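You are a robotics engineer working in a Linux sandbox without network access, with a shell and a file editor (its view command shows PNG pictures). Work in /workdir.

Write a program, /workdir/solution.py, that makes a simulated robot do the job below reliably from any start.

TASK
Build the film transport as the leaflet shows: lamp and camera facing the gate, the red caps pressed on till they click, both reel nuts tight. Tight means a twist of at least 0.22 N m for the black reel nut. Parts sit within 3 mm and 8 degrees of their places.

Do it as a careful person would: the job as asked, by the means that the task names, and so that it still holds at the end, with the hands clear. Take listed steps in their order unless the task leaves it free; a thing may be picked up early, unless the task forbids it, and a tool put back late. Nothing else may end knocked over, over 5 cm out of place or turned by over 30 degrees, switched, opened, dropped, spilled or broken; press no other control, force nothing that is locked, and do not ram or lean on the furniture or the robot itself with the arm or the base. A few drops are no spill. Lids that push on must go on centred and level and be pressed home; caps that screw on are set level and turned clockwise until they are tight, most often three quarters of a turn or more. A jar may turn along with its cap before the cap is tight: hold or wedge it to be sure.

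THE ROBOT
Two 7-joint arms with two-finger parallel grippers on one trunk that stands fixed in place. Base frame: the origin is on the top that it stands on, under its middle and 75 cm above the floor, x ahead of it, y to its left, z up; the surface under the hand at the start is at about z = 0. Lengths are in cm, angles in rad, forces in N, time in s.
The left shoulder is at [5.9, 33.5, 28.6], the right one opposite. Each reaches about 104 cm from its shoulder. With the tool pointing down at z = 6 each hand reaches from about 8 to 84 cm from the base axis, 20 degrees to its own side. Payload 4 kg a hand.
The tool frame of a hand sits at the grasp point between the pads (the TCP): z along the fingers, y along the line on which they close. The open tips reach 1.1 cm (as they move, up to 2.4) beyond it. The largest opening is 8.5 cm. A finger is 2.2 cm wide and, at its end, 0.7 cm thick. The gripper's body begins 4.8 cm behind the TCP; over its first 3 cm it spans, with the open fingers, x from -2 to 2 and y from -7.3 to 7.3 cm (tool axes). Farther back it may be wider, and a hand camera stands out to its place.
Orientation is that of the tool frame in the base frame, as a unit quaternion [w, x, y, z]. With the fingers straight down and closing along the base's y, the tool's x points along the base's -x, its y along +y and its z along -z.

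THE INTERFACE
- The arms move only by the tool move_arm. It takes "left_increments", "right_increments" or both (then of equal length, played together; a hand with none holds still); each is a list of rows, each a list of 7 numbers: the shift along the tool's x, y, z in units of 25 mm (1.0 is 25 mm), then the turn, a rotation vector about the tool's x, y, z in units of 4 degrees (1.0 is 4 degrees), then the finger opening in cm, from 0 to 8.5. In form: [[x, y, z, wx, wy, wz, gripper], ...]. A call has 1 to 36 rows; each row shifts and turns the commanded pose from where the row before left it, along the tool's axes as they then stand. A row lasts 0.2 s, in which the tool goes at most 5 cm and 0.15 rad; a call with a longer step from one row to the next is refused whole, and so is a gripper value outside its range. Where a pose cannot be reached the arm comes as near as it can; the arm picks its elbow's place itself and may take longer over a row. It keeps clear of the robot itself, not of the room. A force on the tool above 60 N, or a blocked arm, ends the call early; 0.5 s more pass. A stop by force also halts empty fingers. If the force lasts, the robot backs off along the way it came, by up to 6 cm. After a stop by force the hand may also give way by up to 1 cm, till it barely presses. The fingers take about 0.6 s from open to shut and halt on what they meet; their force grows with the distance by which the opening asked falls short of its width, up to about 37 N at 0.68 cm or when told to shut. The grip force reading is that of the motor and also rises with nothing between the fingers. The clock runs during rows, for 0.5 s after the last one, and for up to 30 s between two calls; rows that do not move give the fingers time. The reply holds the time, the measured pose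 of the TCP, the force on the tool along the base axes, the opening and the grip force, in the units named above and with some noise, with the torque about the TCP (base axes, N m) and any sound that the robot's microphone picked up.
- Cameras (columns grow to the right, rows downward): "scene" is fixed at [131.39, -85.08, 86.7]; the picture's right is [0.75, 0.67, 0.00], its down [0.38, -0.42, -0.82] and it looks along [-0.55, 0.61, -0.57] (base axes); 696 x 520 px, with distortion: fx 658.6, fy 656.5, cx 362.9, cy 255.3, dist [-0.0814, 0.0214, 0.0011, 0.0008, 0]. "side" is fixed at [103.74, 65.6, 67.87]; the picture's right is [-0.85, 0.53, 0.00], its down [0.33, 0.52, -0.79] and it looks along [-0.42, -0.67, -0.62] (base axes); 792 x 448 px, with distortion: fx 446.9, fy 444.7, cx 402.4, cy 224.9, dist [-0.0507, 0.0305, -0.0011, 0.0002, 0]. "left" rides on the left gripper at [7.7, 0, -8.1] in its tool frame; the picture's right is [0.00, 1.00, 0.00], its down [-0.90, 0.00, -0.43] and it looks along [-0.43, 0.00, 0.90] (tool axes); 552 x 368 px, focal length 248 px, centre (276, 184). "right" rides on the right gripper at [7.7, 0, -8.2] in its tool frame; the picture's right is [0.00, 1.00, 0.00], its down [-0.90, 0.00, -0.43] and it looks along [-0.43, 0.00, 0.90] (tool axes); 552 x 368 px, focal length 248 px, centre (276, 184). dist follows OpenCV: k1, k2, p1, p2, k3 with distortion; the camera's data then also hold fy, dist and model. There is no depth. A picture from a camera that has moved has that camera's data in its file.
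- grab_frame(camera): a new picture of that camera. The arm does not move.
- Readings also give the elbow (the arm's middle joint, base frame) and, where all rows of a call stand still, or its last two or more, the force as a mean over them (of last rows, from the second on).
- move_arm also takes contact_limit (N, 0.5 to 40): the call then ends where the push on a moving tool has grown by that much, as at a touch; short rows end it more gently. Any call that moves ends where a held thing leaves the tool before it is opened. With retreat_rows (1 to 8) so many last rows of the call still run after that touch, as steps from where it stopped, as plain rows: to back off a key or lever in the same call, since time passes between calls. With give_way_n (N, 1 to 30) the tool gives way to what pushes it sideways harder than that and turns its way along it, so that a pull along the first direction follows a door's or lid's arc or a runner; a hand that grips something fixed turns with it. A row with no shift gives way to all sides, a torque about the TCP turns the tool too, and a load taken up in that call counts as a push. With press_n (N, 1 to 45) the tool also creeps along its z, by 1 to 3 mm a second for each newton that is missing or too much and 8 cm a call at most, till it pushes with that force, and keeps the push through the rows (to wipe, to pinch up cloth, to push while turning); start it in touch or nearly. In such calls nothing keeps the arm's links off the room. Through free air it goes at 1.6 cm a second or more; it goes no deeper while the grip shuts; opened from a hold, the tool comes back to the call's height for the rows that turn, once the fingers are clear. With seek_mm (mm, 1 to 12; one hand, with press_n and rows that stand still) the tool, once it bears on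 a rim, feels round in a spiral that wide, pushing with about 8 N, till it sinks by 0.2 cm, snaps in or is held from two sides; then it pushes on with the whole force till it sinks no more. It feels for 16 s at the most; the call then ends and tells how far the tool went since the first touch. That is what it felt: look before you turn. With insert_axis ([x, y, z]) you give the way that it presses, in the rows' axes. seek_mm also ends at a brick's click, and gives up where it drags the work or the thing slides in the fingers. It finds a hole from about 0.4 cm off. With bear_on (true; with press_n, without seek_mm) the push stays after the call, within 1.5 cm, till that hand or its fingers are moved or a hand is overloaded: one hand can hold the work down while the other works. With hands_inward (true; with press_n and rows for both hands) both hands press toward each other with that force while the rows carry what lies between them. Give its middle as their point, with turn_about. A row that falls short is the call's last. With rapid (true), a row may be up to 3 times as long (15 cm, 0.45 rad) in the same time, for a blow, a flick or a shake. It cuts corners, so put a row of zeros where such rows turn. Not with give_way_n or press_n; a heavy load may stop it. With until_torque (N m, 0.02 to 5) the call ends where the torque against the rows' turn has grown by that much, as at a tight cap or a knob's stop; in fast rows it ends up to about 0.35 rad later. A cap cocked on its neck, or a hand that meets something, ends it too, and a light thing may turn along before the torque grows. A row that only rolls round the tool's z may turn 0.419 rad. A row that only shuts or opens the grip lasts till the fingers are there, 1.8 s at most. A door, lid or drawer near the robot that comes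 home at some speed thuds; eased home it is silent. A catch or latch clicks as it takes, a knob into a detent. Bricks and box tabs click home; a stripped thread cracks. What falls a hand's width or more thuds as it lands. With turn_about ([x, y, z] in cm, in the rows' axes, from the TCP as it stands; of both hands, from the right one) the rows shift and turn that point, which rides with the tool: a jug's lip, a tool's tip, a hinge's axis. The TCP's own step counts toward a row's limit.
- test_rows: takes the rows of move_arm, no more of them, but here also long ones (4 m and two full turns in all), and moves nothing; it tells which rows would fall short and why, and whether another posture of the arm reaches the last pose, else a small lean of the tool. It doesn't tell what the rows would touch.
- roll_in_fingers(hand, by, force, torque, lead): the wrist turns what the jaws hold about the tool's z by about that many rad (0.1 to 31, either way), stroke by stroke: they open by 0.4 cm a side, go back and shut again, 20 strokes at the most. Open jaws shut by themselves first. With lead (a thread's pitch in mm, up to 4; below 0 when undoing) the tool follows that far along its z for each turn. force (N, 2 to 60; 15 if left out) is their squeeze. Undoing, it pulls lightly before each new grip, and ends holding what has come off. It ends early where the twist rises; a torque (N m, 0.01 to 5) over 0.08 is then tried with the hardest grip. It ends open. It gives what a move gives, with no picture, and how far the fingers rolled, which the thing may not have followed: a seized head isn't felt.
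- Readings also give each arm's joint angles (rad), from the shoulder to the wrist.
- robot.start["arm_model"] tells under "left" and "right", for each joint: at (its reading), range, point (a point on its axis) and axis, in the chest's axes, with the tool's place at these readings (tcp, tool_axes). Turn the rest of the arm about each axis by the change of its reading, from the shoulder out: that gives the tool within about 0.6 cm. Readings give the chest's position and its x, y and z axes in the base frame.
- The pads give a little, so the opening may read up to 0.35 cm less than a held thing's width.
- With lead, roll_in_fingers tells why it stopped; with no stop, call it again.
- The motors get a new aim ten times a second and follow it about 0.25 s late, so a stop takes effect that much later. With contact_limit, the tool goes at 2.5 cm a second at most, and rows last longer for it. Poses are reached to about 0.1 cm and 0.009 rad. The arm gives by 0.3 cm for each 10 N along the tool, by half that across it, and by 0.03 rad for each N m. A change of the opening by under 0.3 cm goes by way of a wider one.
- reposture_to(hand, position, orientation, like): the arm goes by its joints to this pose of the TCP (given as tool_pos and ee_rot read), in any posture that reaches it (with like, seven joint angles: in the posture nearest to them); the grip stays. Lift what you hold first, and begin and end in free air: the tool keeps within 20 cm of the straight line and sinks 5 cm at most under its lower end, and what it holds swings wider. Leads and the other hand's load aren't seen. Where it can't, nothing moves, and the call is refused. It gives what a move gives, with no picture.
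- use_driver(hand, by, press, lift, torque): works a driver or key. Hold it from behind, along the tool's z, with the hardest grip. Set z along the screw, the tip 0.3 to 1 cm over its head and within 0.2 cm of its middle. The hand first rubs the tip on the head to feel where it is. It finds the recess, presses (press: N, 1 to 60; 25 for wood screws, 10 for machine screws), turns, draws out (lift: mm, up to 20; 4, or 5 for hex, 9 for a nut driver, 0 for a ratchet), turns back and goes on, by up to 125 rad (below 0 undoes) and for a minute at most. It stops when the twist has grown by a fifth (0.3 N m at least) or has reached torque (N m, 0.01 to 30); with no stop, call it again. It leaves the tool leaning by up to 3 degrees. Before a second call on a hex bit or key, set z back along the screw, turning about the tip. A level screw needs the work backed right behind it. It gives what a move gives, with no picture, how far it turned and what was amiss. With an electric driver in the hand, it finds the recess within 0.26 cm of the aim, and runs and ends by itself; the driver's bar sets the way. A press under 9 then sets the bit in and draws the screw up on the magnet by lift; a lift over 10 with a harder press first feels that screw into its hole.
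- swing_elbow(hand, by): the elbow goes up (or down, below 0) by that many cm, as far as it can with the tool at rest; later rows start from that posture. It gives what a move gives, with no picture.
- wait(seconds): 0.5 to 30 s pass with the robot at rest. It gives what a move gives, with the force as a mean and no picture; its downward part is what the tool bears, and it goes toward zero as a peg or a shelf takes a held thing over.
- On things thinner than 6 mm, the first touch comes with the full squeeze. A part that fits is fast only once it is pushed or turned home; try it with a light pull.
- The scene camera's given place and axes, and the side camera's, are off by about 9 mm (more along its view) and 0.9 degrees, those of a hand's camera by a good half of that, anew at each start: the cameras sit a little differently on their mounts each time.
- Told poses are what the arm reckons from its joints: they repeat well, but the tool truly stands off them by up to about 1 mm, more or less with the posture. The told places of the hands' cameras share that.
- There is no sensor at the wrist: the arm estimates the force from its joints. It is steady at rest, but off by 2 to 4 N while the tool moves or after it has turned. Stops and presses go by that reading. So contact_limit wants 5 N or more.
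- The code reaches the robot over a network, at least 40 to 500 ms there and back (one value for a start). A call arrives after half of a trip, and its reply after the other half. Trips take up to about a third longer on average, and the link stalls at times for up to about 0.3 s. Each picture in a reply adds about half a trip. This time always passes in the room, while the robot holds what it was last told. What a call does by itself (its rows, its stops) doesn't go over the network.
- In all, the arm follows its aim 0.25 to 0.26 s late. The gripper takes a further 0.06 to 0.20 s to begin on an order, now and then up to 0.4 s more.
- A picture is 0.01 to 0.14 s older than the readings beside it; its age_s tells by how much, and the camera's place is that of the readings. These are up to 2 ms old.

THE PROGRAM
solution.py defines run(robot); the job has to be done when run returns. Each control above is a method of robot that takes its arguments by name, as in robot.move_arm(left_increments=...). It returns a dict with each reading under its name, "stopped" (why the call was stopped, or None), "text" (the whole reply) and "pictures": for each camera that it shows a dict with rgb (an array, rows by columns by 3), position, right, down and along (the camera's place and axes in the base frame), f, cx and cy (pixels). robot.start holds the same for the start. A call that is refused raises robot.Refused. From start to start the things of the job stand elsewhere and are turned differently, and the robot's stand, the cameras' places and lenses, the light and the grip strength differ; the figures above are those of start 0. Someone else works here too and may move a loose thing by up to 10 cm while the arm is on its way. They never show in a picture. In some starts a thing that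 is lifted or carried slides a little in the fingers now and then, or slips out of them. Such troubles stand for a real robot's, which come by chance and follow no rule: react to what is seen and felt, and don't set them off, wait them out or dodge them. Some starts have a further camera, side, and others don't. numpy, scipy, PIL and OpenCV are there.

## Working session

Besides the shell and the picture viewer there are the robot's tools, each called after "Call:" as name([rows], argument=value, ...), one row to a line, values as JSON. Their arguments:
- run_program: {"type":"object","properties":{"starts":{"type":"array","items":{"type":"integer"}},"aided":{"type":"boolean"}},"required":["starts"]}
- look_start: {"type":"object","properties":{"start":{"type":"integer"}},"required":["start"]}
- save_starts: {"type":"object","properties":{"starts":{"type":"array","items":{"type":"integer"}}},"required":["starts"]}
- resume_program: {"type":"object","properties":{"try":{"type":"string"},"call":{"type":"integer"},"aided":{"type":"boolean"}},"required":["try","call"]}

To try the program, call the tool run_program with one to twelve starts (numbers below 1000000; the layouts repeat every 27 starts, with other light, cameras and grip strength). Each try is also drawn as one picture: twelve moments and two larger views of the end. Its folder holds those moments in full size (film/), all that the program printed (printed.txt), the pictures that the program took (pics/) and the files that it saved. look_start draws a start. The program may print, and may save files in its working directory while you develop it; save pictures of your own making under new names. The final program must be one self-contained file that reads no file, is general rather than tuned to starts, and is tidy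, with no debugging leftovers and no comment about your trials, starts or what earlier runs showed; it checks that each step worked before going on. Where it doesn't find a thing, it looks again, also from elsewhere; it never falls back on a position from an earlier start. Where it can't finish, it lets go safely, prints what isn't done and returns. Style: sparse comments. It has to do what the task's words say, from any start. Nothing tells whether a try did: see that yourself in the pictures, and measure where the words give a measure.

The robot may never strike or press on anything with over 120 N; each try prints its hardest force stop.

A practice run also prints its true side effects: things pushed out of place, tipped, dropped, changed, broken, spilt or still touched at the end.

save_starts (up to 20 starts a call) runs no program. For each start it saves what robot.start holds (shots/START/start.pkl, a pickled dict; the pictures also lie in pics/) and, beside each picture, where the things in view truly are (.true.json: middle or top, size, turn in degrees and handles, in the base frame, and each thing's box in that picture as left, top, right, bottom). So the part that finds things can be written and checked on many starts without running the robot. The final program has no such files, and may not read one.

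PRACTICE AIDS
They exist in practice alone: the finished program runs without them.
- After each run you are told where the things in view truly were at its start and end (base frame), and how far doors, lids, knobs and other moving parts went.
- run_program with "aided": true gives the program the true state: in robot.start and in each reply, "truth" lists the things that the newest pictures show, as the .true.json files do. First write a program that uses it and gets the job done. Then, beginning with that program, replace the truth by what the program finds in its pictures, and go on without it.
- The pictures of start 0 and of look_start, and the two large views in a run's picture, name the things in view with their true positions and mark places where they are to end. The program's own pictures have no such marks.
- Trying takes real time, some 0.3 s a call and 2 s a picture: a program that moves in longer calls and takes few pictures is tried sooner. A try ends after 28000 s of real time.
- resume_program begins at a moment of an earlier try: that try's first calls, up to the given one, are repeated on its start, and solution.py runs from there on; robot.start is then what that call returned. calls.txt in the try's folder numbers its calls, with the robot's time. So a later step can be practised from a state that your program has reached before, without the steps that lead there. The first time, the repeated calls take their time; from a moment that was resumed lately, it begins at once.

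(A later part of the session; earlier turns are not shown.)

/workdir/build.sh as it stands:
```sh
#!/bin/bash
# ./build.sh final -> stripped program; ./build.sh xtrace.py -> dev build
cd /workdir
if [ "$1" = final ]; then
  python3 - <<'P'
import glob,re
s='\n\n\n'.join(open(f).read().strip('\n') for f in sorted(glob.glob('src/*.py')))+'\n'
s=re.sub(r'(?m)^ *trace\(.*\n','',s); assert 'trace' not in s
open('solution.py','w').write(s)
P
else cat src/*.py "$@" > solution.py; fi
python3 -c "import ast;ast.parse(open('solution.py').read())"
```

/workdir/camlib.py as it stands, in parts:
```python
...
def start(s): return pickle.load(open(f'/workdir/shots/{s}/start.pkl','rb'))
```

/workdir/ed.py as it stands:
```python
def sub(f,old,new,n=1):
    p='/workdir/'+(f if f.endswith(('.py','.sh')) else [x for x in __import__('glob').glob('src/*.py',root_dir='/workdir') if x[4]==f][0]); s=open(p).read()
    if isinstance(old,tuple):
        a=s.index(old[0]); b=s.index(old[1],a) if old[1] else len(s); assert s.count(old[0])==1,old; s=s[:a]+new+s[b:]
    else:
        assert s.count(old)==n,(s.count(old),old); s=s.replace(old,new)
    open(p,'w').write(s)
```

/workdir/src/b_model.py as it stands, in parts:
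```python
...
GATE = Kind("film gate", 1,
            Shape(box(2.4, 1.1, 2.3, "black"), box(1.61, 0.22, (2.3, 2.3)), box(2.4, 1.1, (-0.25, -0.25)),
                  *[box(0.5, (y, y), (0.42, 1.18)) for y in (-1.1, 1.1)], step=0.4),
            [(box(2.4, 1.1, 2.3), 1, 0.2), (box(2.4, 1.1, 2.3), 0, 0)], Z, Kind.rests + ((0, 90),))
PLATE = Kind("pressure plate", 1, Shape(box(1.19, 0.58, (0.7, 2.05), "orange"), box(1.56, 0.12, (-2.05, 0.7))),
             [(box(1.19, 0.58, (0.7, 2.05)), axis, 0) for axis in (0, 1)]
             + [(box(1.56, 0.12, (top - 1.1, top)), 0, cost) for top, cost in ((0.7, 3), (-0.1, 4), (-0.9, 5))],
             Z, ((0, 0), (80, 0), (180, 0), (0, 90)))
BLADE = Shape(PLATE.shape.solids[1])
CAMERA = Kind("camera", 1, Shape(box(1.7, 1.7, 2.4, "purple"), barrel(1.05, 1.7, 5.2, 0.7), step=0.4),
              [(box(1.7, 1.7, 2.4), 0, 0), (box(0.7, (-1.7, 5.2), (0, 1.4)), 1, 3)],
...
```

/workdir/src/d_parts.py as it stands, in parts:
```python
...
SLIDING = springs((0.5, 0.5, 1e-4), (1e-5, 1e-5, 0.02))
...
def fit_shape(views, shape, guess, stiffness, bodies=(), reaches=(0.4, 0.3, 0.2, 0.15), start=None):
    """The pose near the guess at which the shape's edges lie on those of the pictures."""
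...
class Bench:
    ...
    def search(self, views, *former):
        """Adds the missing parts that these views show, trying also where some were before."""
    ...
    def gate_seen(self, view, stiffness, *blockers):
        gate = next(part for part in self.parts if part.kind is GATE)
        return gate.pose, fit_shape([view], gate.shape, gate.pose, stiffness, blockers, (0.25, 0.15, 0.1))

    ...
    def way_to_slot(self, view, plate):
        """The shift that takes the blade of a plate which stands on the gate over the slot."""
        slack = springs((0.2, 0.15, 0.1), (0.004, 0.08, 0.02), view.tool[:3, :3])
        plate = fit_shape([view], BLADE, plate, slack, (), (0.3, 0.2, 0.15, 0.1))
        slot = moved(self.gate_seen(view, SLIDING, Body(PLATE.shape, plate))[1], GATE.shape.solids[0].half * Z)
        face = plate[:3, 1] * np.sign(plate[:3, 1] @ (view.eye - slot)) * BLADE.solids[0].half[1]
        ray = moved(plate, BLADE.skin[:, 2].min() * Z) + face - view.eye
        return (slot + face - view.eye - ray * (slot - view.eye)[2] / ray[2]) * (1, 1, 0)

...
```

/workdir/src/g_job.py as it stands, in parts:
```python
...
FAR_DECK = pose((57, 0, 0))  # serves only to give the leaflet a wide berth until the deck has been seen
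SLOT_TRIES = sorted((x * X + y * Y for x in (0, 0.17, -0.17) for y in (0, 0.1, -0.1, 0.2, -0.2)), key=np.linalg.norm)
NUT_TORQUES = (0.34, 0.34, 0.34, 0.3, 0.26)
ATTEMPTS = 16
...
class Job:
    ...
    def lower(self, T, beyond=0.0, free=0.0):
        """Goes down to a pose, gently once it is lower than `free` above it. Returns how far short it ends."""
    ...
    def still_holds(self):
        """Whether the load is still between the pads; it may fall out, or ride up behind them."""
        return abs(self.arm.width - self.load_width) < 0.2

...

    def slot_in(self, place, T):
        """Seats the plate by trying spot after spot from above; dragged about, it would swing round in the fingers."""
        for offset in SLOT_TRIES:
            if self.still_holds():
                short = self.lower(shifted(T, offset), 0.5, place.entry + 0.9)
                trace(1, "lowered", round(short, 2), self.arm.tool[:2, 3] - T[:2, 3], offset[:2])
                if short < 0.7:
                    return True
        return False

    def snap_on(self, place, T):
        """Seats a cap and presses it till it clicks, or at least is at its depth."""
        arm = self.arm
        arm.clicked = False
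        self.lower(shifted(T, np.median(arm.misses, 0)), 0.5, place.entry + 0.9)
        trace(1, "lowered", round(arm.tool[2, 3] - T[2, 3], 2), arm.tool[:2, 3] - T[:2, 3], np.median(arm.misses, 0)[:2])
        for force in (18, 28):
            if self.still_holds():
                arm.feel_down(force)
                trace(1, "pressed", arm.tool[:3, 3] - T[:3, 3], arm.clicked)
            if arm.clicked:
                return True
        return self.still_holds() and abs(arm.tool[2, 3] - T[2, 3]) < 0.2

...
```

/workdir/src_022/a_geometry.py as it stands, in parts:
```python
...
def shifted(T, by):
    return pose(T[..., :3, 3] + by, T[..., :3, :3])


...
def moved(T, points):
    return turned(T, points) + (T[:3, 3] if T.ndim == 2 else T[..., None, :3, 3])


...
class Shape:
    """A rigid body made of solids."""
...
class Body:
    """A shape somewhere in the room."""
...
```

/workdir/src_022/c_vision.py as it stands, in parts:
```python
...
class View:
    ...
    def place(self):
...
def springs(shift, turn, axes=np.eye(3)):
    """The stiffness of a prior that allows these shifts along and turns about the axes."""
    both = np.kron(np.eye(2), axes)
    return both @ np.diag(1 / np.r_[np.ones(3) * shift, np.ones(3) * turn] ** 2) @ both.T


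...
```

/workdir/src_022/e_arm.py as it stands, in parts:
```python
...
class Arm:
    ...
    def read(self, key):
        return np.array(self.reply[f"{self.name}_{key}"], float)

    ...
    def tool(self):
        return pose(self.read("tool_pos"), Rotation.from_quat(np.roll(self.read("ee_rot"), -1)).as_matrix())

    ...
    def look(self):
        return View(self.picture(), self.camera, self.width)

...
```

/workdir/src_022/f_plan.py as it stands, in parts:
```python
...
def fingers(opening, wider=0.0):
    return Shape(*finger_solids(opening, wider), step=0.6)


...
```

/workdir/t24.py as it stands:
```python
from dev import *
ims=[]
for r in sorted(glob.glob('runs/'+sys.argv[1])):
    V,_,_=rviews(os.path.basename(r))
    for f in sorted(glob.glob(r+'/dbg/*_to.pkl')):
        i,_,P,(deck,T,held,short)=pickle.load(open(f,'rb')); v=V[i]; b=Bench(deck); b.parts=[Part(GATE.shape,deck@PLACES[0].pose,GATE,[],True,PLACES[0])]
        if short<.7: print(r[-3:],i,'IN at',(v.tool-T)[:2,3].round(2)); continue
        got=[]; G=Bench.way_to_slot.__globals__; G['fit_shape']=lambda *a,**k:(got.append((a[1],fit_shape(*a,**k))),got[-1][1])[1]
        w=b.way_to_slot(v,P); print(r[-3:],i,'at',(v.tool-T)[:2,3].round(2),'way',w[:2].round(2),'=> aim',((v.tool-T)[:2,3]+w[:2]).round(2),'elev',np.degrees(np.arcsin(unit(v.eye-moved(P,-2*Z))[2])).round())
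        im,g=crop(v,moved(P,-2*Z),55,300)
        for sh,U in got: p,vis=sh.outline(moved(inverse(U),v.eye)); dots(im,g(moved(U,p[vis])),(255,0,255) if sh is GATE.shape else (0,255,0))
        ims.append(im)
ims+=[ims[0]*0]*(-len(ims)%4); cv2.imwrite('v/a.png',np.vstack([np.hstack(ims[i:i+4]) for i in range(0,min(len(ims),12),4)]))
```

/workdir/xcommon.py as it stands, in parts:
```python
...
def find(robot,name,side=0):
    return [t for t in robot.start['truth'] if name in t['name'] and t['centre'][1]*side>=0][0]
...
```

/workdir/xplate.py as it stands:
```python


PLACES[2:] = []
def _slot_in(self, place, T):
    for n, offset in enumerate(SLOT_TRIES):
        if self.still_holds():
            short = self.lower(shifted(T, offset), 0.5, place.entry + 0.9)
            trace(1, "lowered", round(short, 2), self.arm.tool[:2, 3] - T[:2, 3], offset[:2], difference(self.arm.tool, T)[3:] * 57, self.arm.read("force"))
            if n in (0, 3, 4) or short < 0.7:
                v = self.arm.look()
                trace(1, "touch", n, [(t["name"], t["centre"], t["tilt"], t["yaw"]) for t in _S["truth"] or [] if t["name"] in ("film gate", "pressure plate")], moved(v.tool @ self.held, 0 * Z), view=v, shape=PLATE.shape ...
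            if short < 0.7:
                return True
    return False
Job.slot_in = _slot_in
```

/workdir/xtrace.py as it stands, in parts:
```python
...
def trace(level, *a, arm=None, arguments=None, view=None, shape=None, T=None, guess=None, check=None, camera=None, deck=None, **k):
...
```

View /workdir/v/a.png

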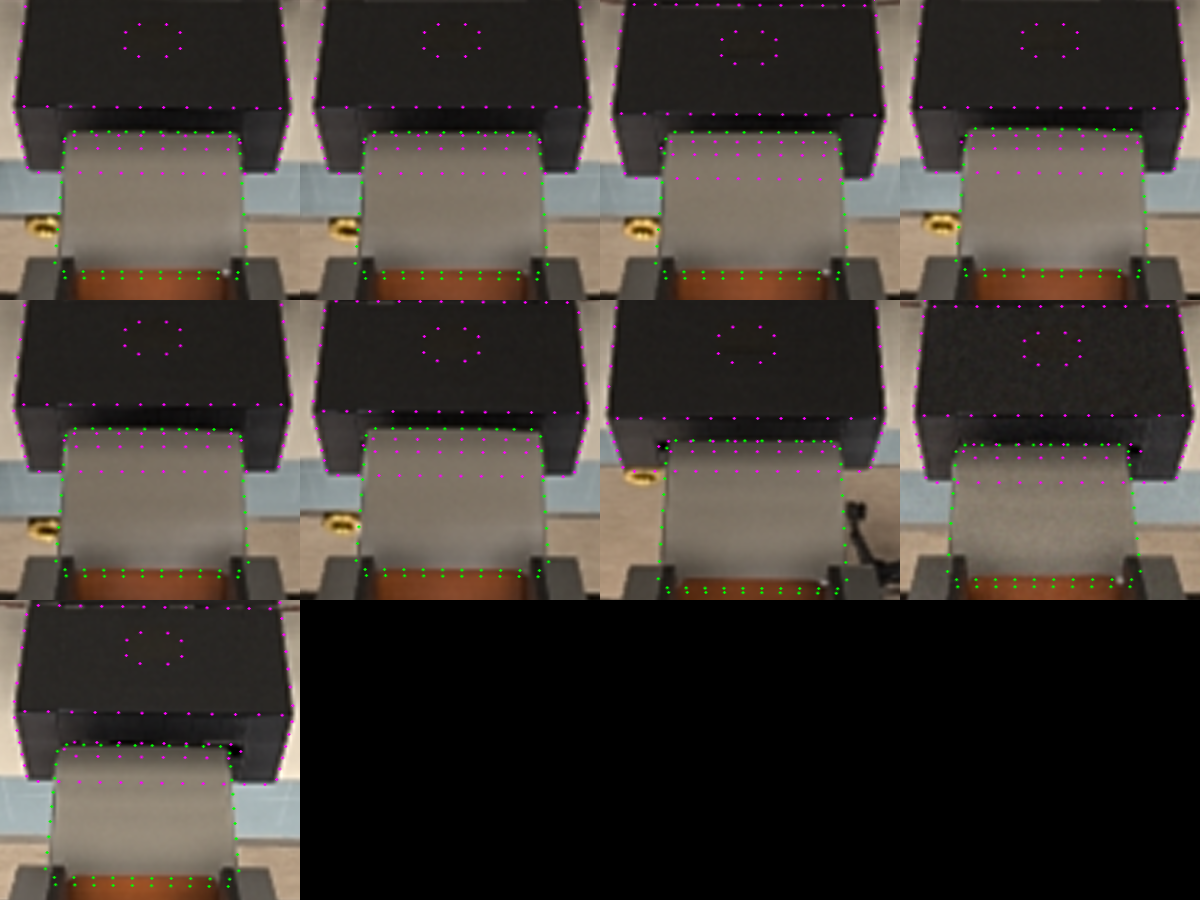

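```bash
cd /workdir && python3 - <<'P'
from ed import sub
sub('b','BLADE = Shape(PLATE.shape.solids[1])\n','')
sub('d',('        plate = fit_shape([view], BLADE','        return (slot + face'),'''        plate, blade = fit_shape([view], PLATE.shape, plate, slack, (), (0.3, 0.2, 0.15, 0.1)), PLATE.shape.solids[1]
        slot = moved(self.gate_seen(view, SLIDING, Body(PLATE.shape, plate))[1], GATE.shape.solids[1].centre)
        face = plate[:3, 1] * np.sign(plate[:3, 1] @ (view.eye - slot)) * blade.half[1]
        ray = moved(plate, blade.centre - blade.half * Z) + face - view.eye
''')
sub('g',('SLOT_TRIES =','NUT_TORQUES'),'SLOT_TRIES = [0 * Z] * 2 + [x * X + y * Y for y in (0, 0.13, -0.13) for x in (0, 0.17, -0.17)]\n')
sub('g',('    def slot_in','    def snap_on'),'''    def slot_in(self, place, T):
        """Seats the plate from above, looking where it lands; dragged about, it would swing round in the fingers."""
        correction = np.zeros(3)
        for offset in SLOT_TRIES:
            short = self.lower(shifted(T, correction + offset), 0.5, place.entry + 0.9)
            trace(1, "lowered", round(short, 2), self.arm.tool[:2, 3] - T[:2, 3], correction[:2], offset[:2])
            if short < 0.7 or not self.still_holds():
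                return short < 0.7
            view = self.arm.look()
            way = self.bench.way_to_slot(view, view.tool @ self.held)
            trace(1, "touch", way[:2], view=view, shape=PLATE.shape, T=view.tool @ self.held, guess=(self.bench.deck, T, self.held, short))
            correction = np.clip((view.tool - T)[:3, 3] * (1, 1, 0) + way, -0.6, 0.6)
        return False

''')
P
python3 t24.py '024_*'; printf '\n\nPLACES[2:] = []\n' > xplate.py; ./build.sh xtrace.py xplate.py; grep -h -A3 "pick .* pressure plate" runs/01[5-9]_*/out.txt runs/022_*/out.txt | grep -A2 "pick .* pressure" | awk '/pick/{p=$0} /gripped/{g=$3} /in hand/{if(p){match(p,/lean \[[^]]*\]/); n=split(substr(p,RSTART+6,RLENGTH-7),a," "); print int(g*2+.5)/2, int(a[n]/10)*10}; p=""} /rearr/{p=""}' | sort | uniq -c
```

```text
352 38 IN at [ 0.06 -0.02]
      4 1 0
     10 2.5 0
     35 2.5 30Traceback (most recent call last):
  File "/workdir/t24.py", line 9, in <module>
    w=b.way_to_slot(v,P); print(r[-3:],i,'at',(v.tool-T)[:2,3].round(2),'way',w[:2].round(2),'=> aim',((v.tool-T)[:2,3]+w[:2]).round(2),'elev',np.degrees(np.arcsin(unit(v.eye-moved(P,-2*Z))[2])).round())
  File "/workdir/src/d_parts.py", line 337, in way_to_slot
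    slot = moved(self.gate_seen(view, SLIDING, Body(PLATE.shape, plate))[1], GATE.shape.solids[1].centre)
                                                                             ~~~~~~~~~~~~~~~~~^^^
IndexError: list index out of range
```

```bash
cd /workdir && python3 - <<'P'
from ed import sub
sub('d','GATE.shape.solids[1].centre)','GATE.shape.solids[0].half * Z)')
P
python3 t24.py '024_*'; ./build.sh xtrace.py xplate.py; python3 - <<'P'
import glob,re,collections
D=collections.defaultdict(list)
for f in sorted(glob.glob('runs/01[5789]_*/out.txt')+glob.glob('runs/022_*/out.txt')):
    s=open(f).read(); s=s[s.find('===== pressure plate'):]; s=s[:s.find('lowered')]
    p=re.findall(r'pick (\w+) pressure.*lean \[ ?\S+ (\S+?) ?\]',s)[-1]; g=re.findall(r'gripped \S+ (\S+)',s)[-1]
    D[round(float(g),1),round(float(p[1])/10)*10].append(int(re.search(r'start(\d+)',f)[1])%27)
for k in sorted(D): print(k,sorted(D[k]))
P
```

```text
352 38 IN at [ 0.06 -0.02]
353 33 at [ 0.07 -0.04] way [0.18 0.  ] => aim [ 0.25 -0.04] elev 33.0
353 34 at [ 0.12 -0.03] way [ 0.17 -0.  ] => aim [ 0.29 -0.03] elev 33.0
353 35 at [-0.14  0.05] way [ 0.39 -0.08] => aim [ 0.25 -0.03] elev 33.0
353 37 at [0.02 0.03] way [ 0.23 -0.06] => aim [ 0.25 -0.03] elev 32.0
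353 38 at [ 0.13 -0.03] way [ 0.16 -0.  ] => aim [ 0.29 -0.03] elev 33.0
353 39 at [-0.08  0.01] way [ 0.36 -0.04] => aim [ 0.29 -0.03] elev 32.0
353 41 at [-0.01  0.08] way [ 0.11 -0.12] => aim [ 0.1  -0.05] elev 26.0
353 42 IN at [0.08 0.03]
361 38 at [0.03 0.  ] way [0.06 0.17] => aim [0.09 0.17] elev 34.0
361 39 IN at [0.12 0.01]
373 38 at [ 0. -0.] way [-0.02  0.16] => aim [-0.02  0.16] elev 35.0
373 39 IN at [0.01 0.11]
(1.2, 0) [12, 12, 15, 15]
(2.4, 0) [5, 5, 5, 14, 14]
(2.4, 10) [4, 4, 25, 25]
(2.4, 30) [0, 0, 0, 0, 1, 1, 2, 2, 3, 3, 3, 3, 6, 6, 6, 8, 8, 8, 9, 9, 9, 9, 10, 10, 10, 13, 16, 19, 20, 21, 21, 21, 22, 24, 26, 26]
(2.4, 40) [1, 1, 2, 7, 7, 8, 11, 17, 18, 23, 23]
```

```bash
cd /workdir && python3 - <<'P'
from ed import sub
sub('d','springs((0.2, 0.15, 0.1), (0.004, 0.08, 0.02), view','springs((0.4, 0.15, 0.3), (0.004, 0.15, 0.02), view')
P
python3 t24.py '024_*'; ./build.sh xtrace.py
```

```text
352 38 IN at [ 0.06 -0.02]
353 33 at [ 0.07 -0.04] way [0.21 0.  ] => aim [ 0.27 -0.04] elev 33.0
353 34 at [ 0.12 -0.03] way [ 0.2  -0.01] => aim [ 0.31 -0.03] elev 33.0
353 35 at [-0.14  0.05] way [ 0.41 -0.08] => aim [ 0.27 -0.03] elev 33.0
353 37 at [0.02 0.03] way [ 0.31 -0.07] => aim [ 0.33 -0.03] elev 32.0
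353 38 at [ 0.13 -0.03] way [ 0.25 -0.  ] => aim [ 0.38 -0.04] elev 33.0
353 39 at [-0.08  0.01] way [ 0.44 -0.05] => aim [ 0.36 -0.04] elev 32.0
353 41 at [-0.01  0.08] way [ 0.11 -0.13] => aim [ 0.11 -0.05] elev 26.0
353 42 IN at [0.08 0.03]
361 38 at [0.03 0.  ] way [0.06 0.17] => aim [0.1  0.17] elev 34.0
361 39 IN at [0.12 0.01]
373 38 at [ 0. -0.] way [-0.02  0.16] => aim [-0.02  0.16] elev 35.0
373 39 IN at [0.01 0.11]
```

Call:
run_program(starts=[379,380,382,383,385,388,390,392,393,400,401,403])

```text
start 379: the program ran to its end; ended at 1439 s after 589 calls; force stops 0; side effects: none; picture: runs/025_start379/film.png
truly, at the start (base frame, cm): reel platter middle [38.6, -32.7, 2.0], turned -107.0 degrees; yellow film core middle [65.7, 36.1, 0.8], turned 9.0 degrees; brass spacer middle [69.7, -25.7, 1.6], turned -112.0 degrees; white guide roller middle [64.2, -42.5, 1.0], turned 106.0 degrees; reel platter middle [40.5, 32.1, 1.8], turned 5.0 degrees; blue film core middle [51.4, -37.5, 1.7], turned 83.0 degrees; brass spacer middle [41.5, 16.8, 1.6], turned -30.0 degrees; white guide roller middle [71.7, 25.9, 1.5], turned -79.0 degrees; green cleaning roller middle [65.2, 10.1, 2.1], turned -76.0 degrees; film sprocket middle [71.5, -37.2, 1.6], turned 5.0 degrees; film gate middle [65.9, -1.1, 3.4], turned -142.0 degrees; pressure plate middle [69.4, 13.2, 1.5], turned -93.0 degrees; lamp house middle [68.6, -30.5, 3.4], turned 14.0 degrees; scanner camera middle [57.1, 34.2, 2.4], turned -28.0 degrees; black reel nut middle [51.0, -24.0, 1.8], turned 90.0 degrees; black reel nut middle [49.2, 34.7, 0.7], turned 136.0 degrees
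truly, at the end (base frame, cm): reel platter middle [47.7, -12.8, 5.9], turned -62.0 degrees; yellow film core middle [47.6, -12.8, 6.1], turned -23.0 degrees; brass spacer middle [58.7, -15.6, 4.6], turned -98.0 degrees; white guide roller middle [58.6, -15.6, 6.1], turned 106.0 degrees; reel platter middle [47.7, 6.8, 5.9], turned -48.0 degrees; blue film core middle [47.7, 6.9, 6.1], turned -152.0 degrees; brass spacer middle [58.6, 9.6, 4.6], turned 38.0 degrees; white guide roller middle [58.6, 9.6, 6.1], turned -134.0 degrees; green cleaning roller middle [56.2, -10.0, 6.1], turned -106.0 degrees; film sprocket middle [56.2, 4.0, 6.1], turned 78.0 degrees; film gate middle [54.8, -3.0, 5.4], turned -90.0 degrees; pressure plate middle [54.8, -3.1, 7.2], turned 90.0 degrees; lamp house middle [59.1, -3.0, 5.4], turned 90.0 degrees; scanner camera middle [47.3, -3.0, 5.5], turned 90.0 degrees; black reel nut middle [47.7, -12.8, 7.6], turned 81.0 degrees; black reel nut middle [47.7, 6.8, 7.6], turned 40.0 degrees

start 380: the program ran to its end; ended at 1208 s after 473 calls; force stops 0; side effects: none; picture: runs/025_start380/film.png
truly, at the start (base frame, cm): reel platter middle [46.5, -24.8, 2.0], turned 90.0 degrees; yellow film core middle [58.1, 31.3, 1.9], turned 67.0 degrees; brass spacer middle [46.2, 23.0, 1.6], turned -132.0 degrees; white guide roller middle [66.0, -33.4, 1.0], turned -82.0 degrees; reel platter middle [41.5, 33.6, 2.0], turned -136.0 degrees; blue film core middle [36.9, -26.7, 1.9], turned 32.0 degrees; brass spacer middle [76.5, -2.3, 0.5], turned -147.0 degrees; white guide roller middle [62.1, 40.9, 1.0], turned -176.0 degrees; green cleaning roller middle [56.8, 22.2, 2.1], turned -143.0 degrees;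 film sprocket middle [70.7, -5.6, 2.1], turned 80.0 degrees; film gate middle [74.7, -22.4, 3.4], turned -166.0 degrees; pressure plate middle [63.2, 24.6, 1.6], turned 167.0 degrees; lamp house middle [55.2, -34.3, 2.3], turned 10.0 degrees; scanner camera middle [72.6, 35.3, 3.5], turned -107.0 degrees; black reel nut middle [71.5, -37.7, 0.7], turned -68.0 degrees; black reel nut middle [55.7, 40.8, 0.7], turned 83.0 degrees
truly, at the end (base frame, cm): reel platter middle [52.7, -7.8, 5.9], turned 117.0 degrees; yellow film core middle [52.7, -7.8, 6.1], turned 22.0 degrees; brass spacer middle [63.6, 14.6, 4.6], turned -164.0 degrees; white guide roller middle [63.6, -10.6, 6.1], turned 24.0 degrees; reel platter middle [52.7, 11.8, 5.9], turned -166.0 degrees; blue film core middle [52.8, 11.8, 6.1], turned 151.0 degrees; brass spacer middle [63.6, -10.6, 4.6], turned -156.0 degrees; white guide roller middle [63.6, 14.6, 6.1], turned 155.0 degrees; green cleaning roller middle [61.2, -5.0, 6.1], turned -129.0 degrees; film sprocket middle [61.2, 9.0, 6.1], turned 121.0 degrees; film gate middle [59.8, 1.9, 5.4], turned -90.0 degrees; pressure plate middle [59.8, 1.9, 7.2], turned 90.0 degrees; lamp house middle [64.1, 2.0, 5.4], turned 90.0 degrees; scanner camera middle [52.3, 1.9, 5.5], turned 90.0 degrees; black reel nut middle [52.7, -7.8, 7.6], turned -59.0 degrees; black reel nut middle [52.7, 11.8, 7.6], turned 13.0 degrees

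start 382: the program ran to its end; ended at 1246 s after 500 calls; force stops 0; side effects: none; picture: runs/025_start382/film.png
truly, at the start (base frame, cm): reel platter middle [46.5, -34.8, 2.0], turned 90.0 degrees; yellow film core middle [62.8, 20.1, 1.9], turned 81.0 degrees; brass spacer middle [59.6, 14.8, 1.6], turned 1.0 degrees; white guide roller middle [72.3, -35.5, 2.1], turned -50.0 degrees; reel platter middle [40.4, 23.2, 2.0], turned 125.0 degrees; blue film core middle [50.5, -44.8, 0.8], turned -46.0 degrees; brass spacer middle [74.1, -5.1, 1.6], turned 113.0 degrees; white guide roller middle [69.1, 6.2, 2.1], turned -95.0 degrees; green cleaning roller middle [56.9, 30.7, 1.0], turned -164.0 degrees; film sprocket middle [67.6, -27.2, 2.1], turned 57.0 degrees; film gate middle [70.1, -17.0, 3.4], turned -114.0 degrees; pressure plate middle [50.3, 27.7, 2.1], turned 70.0 degrees; lamp house middle [58.1, -35.4, 3.4], turned -72.0 degrees; scanner camera middle [72.0, 18.3, 3.5], turned 101.0 degrees; black reel nut middle [41.7, -43.7, 1.0], turned 42.0 degrees; black reel nut middle [63.0, 27.9, 0.7], turned -14.0 degrees
truly, at the end (base frame, cm): reel platter middle [52.7, -17.8, 5.9], turned 105.0 degrees; yellow film core middle [52.7, -17.8, 6.1], turned 52.0 degrees; brass spacer middle [63.6, 4.6, 4.6], turned -52.0 degrees; white guide roller middle [63.6, -20.6, 6.1], turned -34.0 degrees; reel platter middle [52.7, 1.8, 5.9], turned 139.0 degrees; blue film core middle [52.7, 1.8, 6.1], turned 59.0 degrees; brass spacer middle [63.6, -20.6, 4.6], turned 83.0 degrees; white guide roller middle [63.6, 4.6, 6.1], turned -125.0 degrees; green cleaning roller middle [61.2, -15.0, 6.1], turned 151.0 degrees; film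 sprocket middle [61.2, -1.0, 6.1], turned 102.0 degrees; film gate middle [59.8, -8.0, 5.4], turned -90.0 degrees; pressure plate middle [59.7, -7.9, 7.2], turned 90.0 degrees; lamp house middle [64.1, -8.0, 5.4], turned 90.0 degrees; scanner camera middle [52.4, -8.0, 5.5], turned 90.0 degrees; black reel nut middle [52.7, -17.8, 7.6], turned 132.0 degrees; black reel nut middle [52.7, 1.8, 7.6], turned 24.0 degrees

start 383: the program ran to its end; ended at 1220 s after 458 calls; force stops 0; side effects: none; picture: runs/025_start383/film.png
truly, at the start (base frame, cm): reel platter middle [41.5, -34.8, 2.0], turned 90.0 degrees; yellow film core middle [52.0, 31.1, 0.8], turned 53.0 degrees; brass spacer middle [55.5, -28.8, 1.6], turned 81.0 degrees; white guide roller middle [32.5, -36.5, 2.1], turned -22.0 degrees; reel platter middle [35.3, 26.3, 2.0], turned -135.0 degrees; blue film core middle [64.4, -39.0, 1.9], turned 160.0 degrees; brass spacer middle [61.1, 24.9, 1.6], turned -94.0 degrees; white guide roller middle [43.1, 12.0, 2.1], turned 134.0 degrees; green cleaning roller middle [63.3, 29.9, 1.0], turned -147.0 degrees; film sprocket middle [70.3, -18.5, 2.1], turned -1.0 degrees; film gate middle [69.6, -29.3, 3.4], turned -147.0 degrees; pressure plate middle [70.8, 27.7, 2.1], turned 81.0 degrees; lamp house middle [43.4, -45.7, 1.6], turned 147.0 degrees; scanner camera middle [54.0, 21.9, 3.5], turned -22.0 degrees; black reel nut middle [56.4, -43.9, 0.7], turned 170.0 degrees; black reel nut middle [53.4, 10.7, 1.8], turned 8.0 degrees
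truly, at the end (base frame, cm): reel platter middle [47.7, -17.8, 5.9], turned 103.0 degrees; yellow film core middle [47.7, -17.8, 6.1], turned -25.0 degrees; brass spacer middle [58.6, -20.6, 4.6], turned 95.0 degrees; white guide roller middle [58.6, -20.6, 6.1], turned 69.0 degrees; reel platter middle [47.8, 1.8, 5.9], turned 174.0 degrees; blue film core middle [47.7, 1.9, 6.1], turned -155.0 degrees; brass spacer middle [58.7, 4.6, 4.6], turned -106.0 degrees; white guide roller middle [58.7, 4.6, 6.1], turned 117.0 degrees; green cleaning roller middle [56.2, -15.0, 6.1], turned -148.0 degrees; film sprocket middle [56.2, -1.0, 6.1], turned 15.0 degrees; film gate middle [54.8, -8.0, 5.4], turned -90.0 degrees; pressure plate middle [54.8, -8.1, 7.2], turned 90.0 degrees; lamp house middle [59.2, -8.0, 5.4], turned 90.0 degrees; scanner camera middle [47.3, -8.0, 5.5], turned 89.0 degrees; black reel nut middle [47.7, -17.8, 7.6], turned -106.0 degrees; black reel nut middle [47.7, 1.8, 7.6], turned 25.0 degrees

start 385: the program ran to its end; ended at 1322 s after 518 calls; force stops 0; side effects: none; picture: runs/025_start385/film.png
truly, at the start (base frame, cm): reel platter middle [49.2, -34.2, 2.0], turned -177.0 degrees; yellow film core middle [57.0, 24.3, 1.9], turned -4.0 degrees; brass spacer middle [72.9, 20.7, 1.6], turned -97.0 degrees; white guide roller middle [65.8, -24.1, 2.1], turned -178.0 degrees; reel platter middle [46.3, 33.4, 1.7], turned -160.0 degrees; blue film core middle [72.0, -38.3, 1.5], turned 143.0 degrees; brass spacer middle [70.7, -18.2, 1.6], turned 103.0 degrees; white guide roller middle [68.9, 35.4, 1.0], turned 81.0 degrees; green cleaning roller middle [75.3, 4.0, 2.1], turned 76.0 degrees;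 film sprocket middle [70.9, -13.2, 2.1], turned -178.0 degrees; film gate middle [74.0, -23.1, 3.4], turned -31.0 degrees; pressure plate middle [58.6, 31.4, 1.4], turned 21.0 degrees; lamp house middle [62.2, -40.3, 1.6], turned 166.0 degrees; scanner camera middle [73.8, 26.9, 3.5], turned 127.0 degrees; black reel nut middle [58.0, -22.4, 1.8], turned 56.0 degrees; black reel nut middle [58.6, 17.7, 1.8], turned -5.0 degrees
truly, at the end (base frame, cm): reel platter middle [52.7, -12.8, 5.9], turned -143.0 degrees; yellow film core middle [52.7, -12.8, 6.1], turned -31.0 degrees; brass spacer middle [63.6, 9.6, 4.6], turned -142.0 degrees; white guide roller middle [63.6, -15.6, 6.1], turned -148.0 degrees; reel platter middle [52.7, 6.8, 5.9], turned 142.0 degrees; blue film core middle [52.8, 6.8, 6.1], turned -138.0 degrees; brass spacer middle [63.6, -15.6, 4.6], turned 82.0 degrees; white guide roller middle [63.7, 9.6, 6.1], turned 80.0 degrees; green cleaning roller middle [61.2, -10.0, 6.1], turned 60.0 degrees; film sprocket middle [61.2, 4.0, 6.1], turned -163.0 degrees; film gate middle [59.9, -3.1, 5.4], turned -90.0 degrees; pressure plate middle [59.8, -3.1, 7.2], turned 90.0 degrees; lamp house middle [64.2, -3.0, 5.4], turned 90.0 degrees; scanner camera middle [52.3, -3.0, 5.5], turned 90.0 degrees; black reel nut middle [52.7, -12.8, 7.6], turned -9.0 degrees; black reel nut middle [52.7, 6.8, 7.6], turned -39.0 degrees

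start 388: the program ran to its end; ended at 1266 s after 520 calls; force stops 0; side effects: none; picture: runs/025_start388/film.png
truly, at the start (base frame, cm): reel platter middle [39.4, -36.8, 2.0], turned -80.0 degrees; yellow film core middle [57.1, 19.1, 1.9], turned 87.0 degrees; brass spacer middle [75.0, -14.0, 1.6], turned 84.0 degrees; white guide roller middle [60.8, -39.6, 1.2], turned -13.0 degrees; reel platter middle [40.4, 29.5, 2.0], turned 175.0 degrees; blue film core middle [49.9, -40.6, 0.8], turned -151.0 degrees; brass spacer middle [75.1, -24.0, 1.6], turned 71.0 degrees; white guide roller middle [54.7, 32.5, 1.6], turned -41.0 degrees; green cleaning roller middle [71.2, 11.1, 2.1], turned -155.0 degrees; film sprocket middle [47.2, -27.7, 2.1], turned -82.0 degrees; film gate middle [65.1, -29.8, 3.4], turned -1.0 degrees; pressure plate middle [71.4, 2.8, 1.6], turned -62.0 degrees; lamp house middle [53.7, -24.0, 3.4], turned -172.0 degrees; scanner camera middle [75.0, 26.7, 3.5], turned -17.0 degrees; black reel nut middle [56.2, -33.9, 1.8], turned 172.0 degrees; black reel nut middle [62.9, 33.3, 0.7], turned -52.0 degrees
truly, at the end (base frame, cm): reel platter middle [52.7, -12.8, 5.9], turned -49.0 degrees; yellow film core middle [52.8, -12.8, 6.1], turned 58.0 degrees; brass spacer middle [63.7, 9.6, 4.6], turned 114.0 degrees; white guide roller middle [63.6, -15.6, 6.1], turned -166.0 degrees; reel platter middle [52.7, 6.8, 5.9], turned 146.0 degrees; blue film core middle [52.6, 6.8, 6.1], turned -46.0 degrees; brass spacer middle [63.6, -15.6, 4.6], turned 72.0 degrees; white guide roller middle [63.6, 9.6, 6.1], turned -105.0 degrees; green cleaning roller middle [61.2, -9.9, 6.1], turned -154.0 degrees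; film sprocket middle [61.2, 4.0, 6.1], turned -52.0 degrees; film gate middle [59.8, -3.0, 5.4], turned -90.0 degrees; pressure plate middle [59.8, -3.0, 7.2], turned 90.0 degrees; lamp house middle [64.1, -3.0, 5.4], turned 90.0 degrees; scanner camera middle [52.3, -2.9, 5.5], turned 90.0 degrees; black reel nut middle [52.7, -12.8, 7.6], turned 179.0 degrees; black reel nut middle [52.7, 6.8, 7.6], turned -13.0 degrees

start 390: the program ran to its end; ended at 1406 s after 515 calls; force stops 0; side effects: none; picture: runs/025_start390/film.png
truly, at the start (base frame, cm): reel platter middle [37.3, -32.4, 2.0], turned -22.0 degrees; yellow film core middle [57.0, 26.2, 1.9], turned 90.0 degrees; brass spacer middle [76.6, 22.7, 0.5], turned 43.0 degrees; white guide roller middle [71.4, -28.3, 2.1], turned 116.0 degrees; reel platter middle [48.1, 27.9, 2.0], turned -174.0 degrees; blue film core middle [62.4, -26.1, 1.9], turned 54.0 degrees; brass spacer middle [59.1, 17.8, 1.6], turned -32.0 degrees; white guide roller middle [37.0, 26.9, 2.1], turned 94.0 degrees; green cleaning roller middle [73.1, 12.3, 2.1], turned 170.0 degrees; film sprocket middle [72.6, -22.4, 2.1], turned -123.0 degrees; film gate middle [64.8, -40.9, 1.1], turned -5.0 degrees; pressure plate middle [63.7, 35.6, 2.1], turned 165.0 degrees; lamp house middle [46.2, -21.5, 3.4], turned 101.0 degrees; scanner camera middle [69.5, 27.0, 3.5], turned -92.0 degrees; black reel nut middle [55.0, -38.9, 0.7], turned -24.0 degrees; black reel nut middle [69.1, 33.6, 0.7], turned -30.0 degrees
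truly, at the end (base frame, cm): reel platter middle [52.7, -12.8, 5.9], turned 68.0 degrees; yellow film core middle [52.7, -12.8, 6.1], turned 60.0 degrees; brass spacer middle [63.6, 9.6, 4.6], turned 43.0 degrees; white guide roller middle [63.6, -15.6, 6.1], turned 131.0 degrees; reel platter middle [52.8, 6.8, 5.9], turned 171.0 degrees; blue film core middle [52.8, 6.8, 6.1], turned 98.0 degrees; brass spacer middle [63.6, -15.6, 4.6], turned -70.0 degrees; white guide roller middle [63.7, 9.6, 6.1], turned 142.0 degrees; green cleaning roller middle [61.2, -10.0, 6.1], turned 155.0 degrees; film sprocket middle [61.2, 4.0, 6.1], turned -109.0 degrees; film gate middle [59.8, -3.0, 5.4], turned -90.0 degrees; pressure plate middle [59.8, -2.9, 7.2], turned 90.0 degrees; lamp house middle [64.1, -3.0, 5.4], turned 90.0 degrees; scanner camera middle [52.3, -3.0, 5.5], turned 90.0 degrees; black reel nut middle [52.7, -12.8, 7.6], turned 74.0 degrees; black reel nut middle [52.7, 6.8, 7.6], turned 126.0 degrees

start 392: the program ran to its end; ended at 1206 s after 470 calls; force stops 0; side effects: none; picture: runs/025_start392/film.png
truly, at the start (base frame, cm): reel platter middle [41.5, -34.8, 2.0], turned 90.0 degrees; yellow film core middle [60.6, 15.0, 1.9], turned 2.0 degrees; brass spacer middle [60.7, -26.0, 1.6], turned -72.0 degrees; white guide roller middle [51.6, -29.5, 2.1], turned -156.0 degrees; reel platter middle [41.5, 18.8, 2.0], turned 90.0 degrees; blue film core middle [59.3, -31.9, 1.9], turned -160.0 degrees; brass spacer middle [67.5, -25.7, 1.6], turned 106.0 degrees; white guide roller middle [39.9, 27.4, 1.0], turned -129.0 degrees; green cleaning roller middle [54.6, 30.2, 1.0], turned -115.0 degrees; film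 sprocket middle [49.4, -45.9, 1.0], turned 78.0 degrees; film gate middle [33.0, -36.8, 3.4], turned 94.0 degrees; pressure plate middle [69.1, 30.6, 2.1], turned -78.0 degrees; lamp house middle [67.3, -32.6, 3.4], turned 179.0 degrees; scanner camera middle [62.1, 22.0, 3.5], turned -110.0 degrees; black reel nut middle [62.9, -44.3, 0.7], turned -60.0 degrees; black reel nut middle [63.5, 30.9, 0.7], turned -169.0 degrees
truly, at the end (base frame, cm): reel platter middle [47.7, -17.8, 5.9], turned 104.0 degrees; yellow film core middle [47.7, -17.8, 6.1], turned -58.0 degrees; brass spacer middle [58.6, -20.6, 4.6], turned -133.0 degrees; white guide roller middle [58.6, -20.6, 6.1], turned -141.0 degrees; reel platter middle [47.8, 1.8, 5.9], turned 60.0 degrees; blue film core middle [47.8, 1.9, 6.1], turned -116.0 degrees; brass spacer middle [58.7, 4.6, 4.6], turned 143.0 degrees; white guide roller middle [58.6, 4.6, 6.1], turned -53.0 degrees; green cleaning roller middle [56.2, -15.0, 6.1], turned -161.0 degrees; film sprocket middle [56.2, -1.0, 6.1], turned 107.0 degrees; film gate middle [54.8, -8.0, 5.4], turned -90.0 degrees; pressure plate middle [54.8, -8.1, 7.2], turned -90.0 degrees; lamp house middle [59.1, -8.0, 5.4], turned 90.0 degrees; scanner camera middle [47.3, -8.0, 5.5], turned 90.0 degrees; black reel nut middle [47.7, -17.8, 7.6], turned 21.0 degrees; black reel nut middle [47.7, 1.8, 7.6], turned 142.0 degrees

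start 393: the program ran to its end; ended at 1279 s after 508 calls; force stops 0; side effects: none; picture: runs/025_start393/film.png
truly, at the start (base frame, cm): reel platter middle [46.5, -19.8, 2.0], turned 90.0 degrees; yellow film core middle [73.6, 18.0, 1.9], turned 52.0 degrees; brass spacer middle [49.4, 26.3, 1.6], turned 143.0 degrees; white guide roller middle [69.2, -20.9, 2.1], turned 173.0 degrees; reel platter middle [46.5, 33.8, 2.0], turned 90.0 degrees; blue film core middle [57.1, -18.6, 1.9], turned 158.0 degrees; brass spacer middle [76.6, 0.6, 0.5], turned -50.0 degrees; white guide roller middle [41.8, 42.5, 1.0], turned -94.0 degrees; green cleaning roller middle [64.4, 31.3, 2.1], turned 110.0 degrees; film sprocket middle [72.6, -11.7, 2.1], turned -56.0 degrees; film gate middle [63.7, -28.9, 2.9], turned -111.0 degrees; pressure plate middle [64.1, 42.4, 2.1], turned 158.0 degrees; lamp house middle [71.1, -29.3, 1.6], turned 178.0 degrees; scanner camera middle [71.8, 41.5, 3.5], turned -12.0 degrees; black reel nut middle [48.9, -30.6, 0.7], turned 141.0 degrees; black reel nut middle [56.2, 44.7, 0.7], turned 137.0 degrees
truly, at the end (base frame, cm): reel platter middle [52.7, -2.8, 5.9], turned 120.0 degrees; yellow film core middle [52.7, -2.8, 6.1], turned 37.0 degrees; brass spacer middle [63.6, 19.6, 4.6], turned 143.0 degrees; white guide roller middle [63.6, -5.6, 6.1], turned -157.0 degrees; reel platter middle [52.7, 16.8, 5.9], turned 74.0 degrees; blue film core middle [52.7, 16.8, 6.1], turned -174.0 degrees; brass spacer middle [63.6, -5.6, 4.6], turned -51.0 degrees; white guide roller middle [63.6, 19.6, 6.1], turned 161.0 degrees; green cleaning roller middle [61.2, 0.0, 6.1], turned 77.0 degrees;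 film sprocket middle [61.2, 14.0, 6.1], turned -26.0 degrees; film gate middle [59.7, 7.0, 5.4], turned -90.0 degrees; pressure plate middle [59.7, 7.0, 7.2], turned 90.0 degrees; lamp house middle [64.1, 7.0, 5.4], turned 90.0 degrees; scanner camera middle [52.4, 7.0, 5.5], turned 90.0 degrees; black reel nut middle [52.7, -2.8, 7.6], turned 90.0 degrees; black reel nut middle [52.7, 16.8, 7.6], turned 53.0 degrees

start 400: the program ran to its end; ended at 1438 s after 549 calls; force stops 0; side effects: none; picture: runs/025_start400/film.png
truly, at the start (base frame, cm): reel platter middle [37.3, -37.5, 2.0], turned -48.0 degrees; yellow film core middle [48.2, 14.5, 1.9], turned -15.0 degrees; brass spacer middle [74.0, -17.4, 1.6], turned -9.0 degrees; white guide roller middle [74.7, -33.4, 2.1], turned 14.0 degrees; reel platter middle [42.4, 24.5, 2.0], turned -175.0 degrees; blue film core middle [56.8, -46.8, 0.8], turned 104.0 degrees; brass spacer middle [75.0, 13.6, 1.6], turned 29.0 degrees; white guide roller middle [72.0, 20.7, 2.1], turned 64.0 degrees; green cleaning roller middle [73.4, 32.0, 1.0], turned -109.0 degrees; film sprocket middle [50.2, -28.5, 2.1], turned -111.0 degrees; film gate middle [70.7, -26.6, 3.4], turned -48.0 degrees; pressure plate middle [74.5, 9.1, 1.6], turned -156.0 degrees; lamp house middle [71.0, -39.9, 3.4], turned -33.0 degrees; scanner camera middle [59.4, 28.0, 2.4], turned -85.0 degrees; black reel nut middle [57.0, -36.6, 1.8], turned -135.0 degrees; black reel nut middle [64.7, 12.2, 1.8], turned 120.0 degrees
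truly, at the end (base frame, cm): reel platter middle [52.7, -17.9, 5.9], turned 31.0 degrees; yellow film core middle [52.7, -17.9, 6.1], turned -48.0 degrees; brass spacer middle [63.6, -20.6, 4.6], turned -38.0 degrees; white guide roller middle [63.6, -20.6, 6.1], turned 29.0 degrees; reel platter middle [52.7, 1.8, 5.9], turned 169.0 degrees; blue film core middle [52.6, 1.9, 6.1], turned 134.0 degrees; brass spacer middle [63.6, 4.6, 4.6], turned 43.0 degrees; white guide roller middle [63.6, 4.5, 6.1], turned 44.0 degrees; green cleaning roller middle [61.1, -15.0, 6.1], turned -153.0 degrees; film sprocket middle [61.2, -1.0, 6.1], turned -79.0 degrees; film gate middle [59.7, -8.0, 5.4], turned 90.0 degrees; pressure plate middle [59.7, -8.0, 7.2], turned 90.0 degrees; lamp house middle [64.1, -8.1, 5.4], turned 90.0 degrees; scanner camera middle [52.4, -8.0, 5.5], turned 90.0 degrees; black reel nut middle [52.7, -17.8, 7.6], turned -140.0 degrees; black reel nut middle [52.7, 1.8, 7.6], turned 125.0 degrees

start 401: the program ran to its end; ended at 1305 s after 523 calls; force stops 0; side effects: none; picture: runs/025_start401/film.png
truly, at the start (base frame, cm): reel platter middle [41.5, -34.8, 2.0], turned 90.0 degrees; yellow film core middle [45.3, 29.1, 0.8], turned -1.0 degrees; brass spacer middle [72.0, 19.1, 0.5], turned 62.0 degrees; white guide roller middle [47.7, -43.4, 1.5], turned -124.0 degrees; reel platter middle [51.0, 15.5, 2.0], turned 85.0 degrees; blue film core middle [60.3, -46.7, 0.8], turned 170.0 degrees; brass spacer middle [64.4, -6.8, 1.6], turned 52.0 degrees; white guide roller middle [40.0, 19.2, 2.1], turned 62.0 degrees; green cleaning roller middle [55.8, 28.9, 1.0], turned -61.0 degrees; film sprocket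 middle [54.4, -34.6, 2.1], turned 57.0 degrees; film gate middle [61.1, -29.5, 3.4], turned 171.0 degrees; pressure plate middle [70.1, -15.0, 1.6], turned 24.0 degrees; lamp house middle [70.2, -27.3, 3.4], turned 44.0 degrees; scanner camera middle [68.6, 26.2, 3.5], turned -116.0 degrees; black reel nut middle [59.9, -35.6, 1.8], turned 107.0 degrees; black reel nut middle [68.4, 3.4, 1.8], turned 179.0 degrees
truly, at the end (base frame, cm): reel platter middle [47.7, -17.8, 5.9], turned 118.0 degrees; yellow film core middle [47.6, -17.7, 6.1], turned -2.0 degrees; brass spacer middle [58.6, 4.6, 4.6], turned -22.0 degrees; white guide roller middle [58.6, -20.6, 6.1], turned -34.0 degrees; reel platter middle [47.7, 1.8, 5.9], turned 71.0 degrees; blue film core middle [47.7, 1.7, 6.1], turned -99.0 degrees; brass spacer middle [58.6, -20.6, 4.6], turned 52.0 degrees; white guide roller middle [58.6, 4.6, 6.1], turned 12.0 degrees; green cleaning roller middle [56.2, -15.0, 6.1], turned -30.0 degrees; film sprocket middle [56.2, -1.0, 6.1], turned 88.0 degrees; film gate middle [54.8, -8.1, 5.4], turned 90.0 degrees; pressure plate middle [54.7, -8.1, 7.2], turned 90.0 degrees; lamp house middle [59.1, -8.1, 5.4], turned 90.0 degrees; scanner camera middle [47.3, -8.0, 5.5], turned 90.0 degrees; black reel nut middle [47.7, -17.8, 7.6], turned 99.0 degrees; black reel nut middle [47.7, 1.8, 7.6], turned 158.0 degrees

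start 403: the program ran to its end; ended at 1448 s after 626 calls; force stops 0; side effects: none; picture: runs/025_start403/film.png
truly, at the start (base frame, cm): reel platter middle [57.1, -30.1, 2.0], turned -11.0 degrees; yellow film core middle [54.9, 19.2, 1.9], turned 142.0 degrees; brass spacer middle [74.9, -5.4, 1.6], turned -154.0 degrees; white guide roller middle [76.7, -30.3, 1.5], turned 143.0 degrees; reel platter middle [43.6, 22.1, 2.0], turned -147.0 degrees; blue film core middle [63.3, -46.8, 0.8], turned -165.0 degrees; brass spacer middle [76.8, -1.0, 0.7], turned 86.0 degrees; white guide roller middle [64.5, 28.9, 1.2], turned 3.0 degrees; green cleaning roller middle [58.7, 29.9, 1.0], turned -117.0 degrees; film sprocket middle [67.1, -31.9, 2.1], turned -180.0 degrees; film gate middle [60.8, -40.9, 3.4], turned -7.0 degrees; pressure plate middle [73.4, 29.1, 2.1], turned -47.0 degrees; lamp house middle [71.4, -37.5, 3.4], turned 90.0 degrees; scanner camera middle [70.9, 18.7, 3.5], turned 133.0 degrees; black reel nut middle [75.2, -45.9, 0.7], turned -168.0 degrees; black reel nut middle [57.0, 11.7, 1.8], turned 170.0 degrees
truly, at the end (base frame, cm): reel platter middle [52.7, -17.8, 5.9], turned 3.0 degrees; yellow film core middle [52.7, -17.8, 6.1], turned 112.0 degrees; brass spacer middle [63.6, -20.6, 4.6], turned -157.0 degrees; white guide roller middle [63.6, -20.6, 6.1], turned -133.0 degrees; reel platter middle [52.7, 1.8, 5.9], turned 167.0 degrees; blue film core middle [52.8, 1.8, 6.1], turned -135.0 degrees; brass spacer middle [63.6, 4.6, 4.6], turned -52.0 degrees; white guide roller middle [63.6, 4.6, 6.1], turned 45.0 degrees; green cleaning roller middle [61.2, -15.0, 6.1], turned -118.0 degrees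; film sprocket middle [61.2, -1.0, 6.1], turned -149.0 degrees; film gate middle [59.8, -8.0, 5.4], turned 91.0 degrees; pressure plate middle [59.7, -8.0, 7.2], turned 91.0 degrees; lamp house middle [64.1, -8.1, 5.4], turned 90.0 degrees; scanner camera middle [52.4, -8.0, 5.5], turned 90.0 degrees; black reel nut middle [52.7, -17.8, 7.6], turned -142.0 degrees; black reel nut middle [52.7, 1.8, 7.6], turned -165.0 degrees
```

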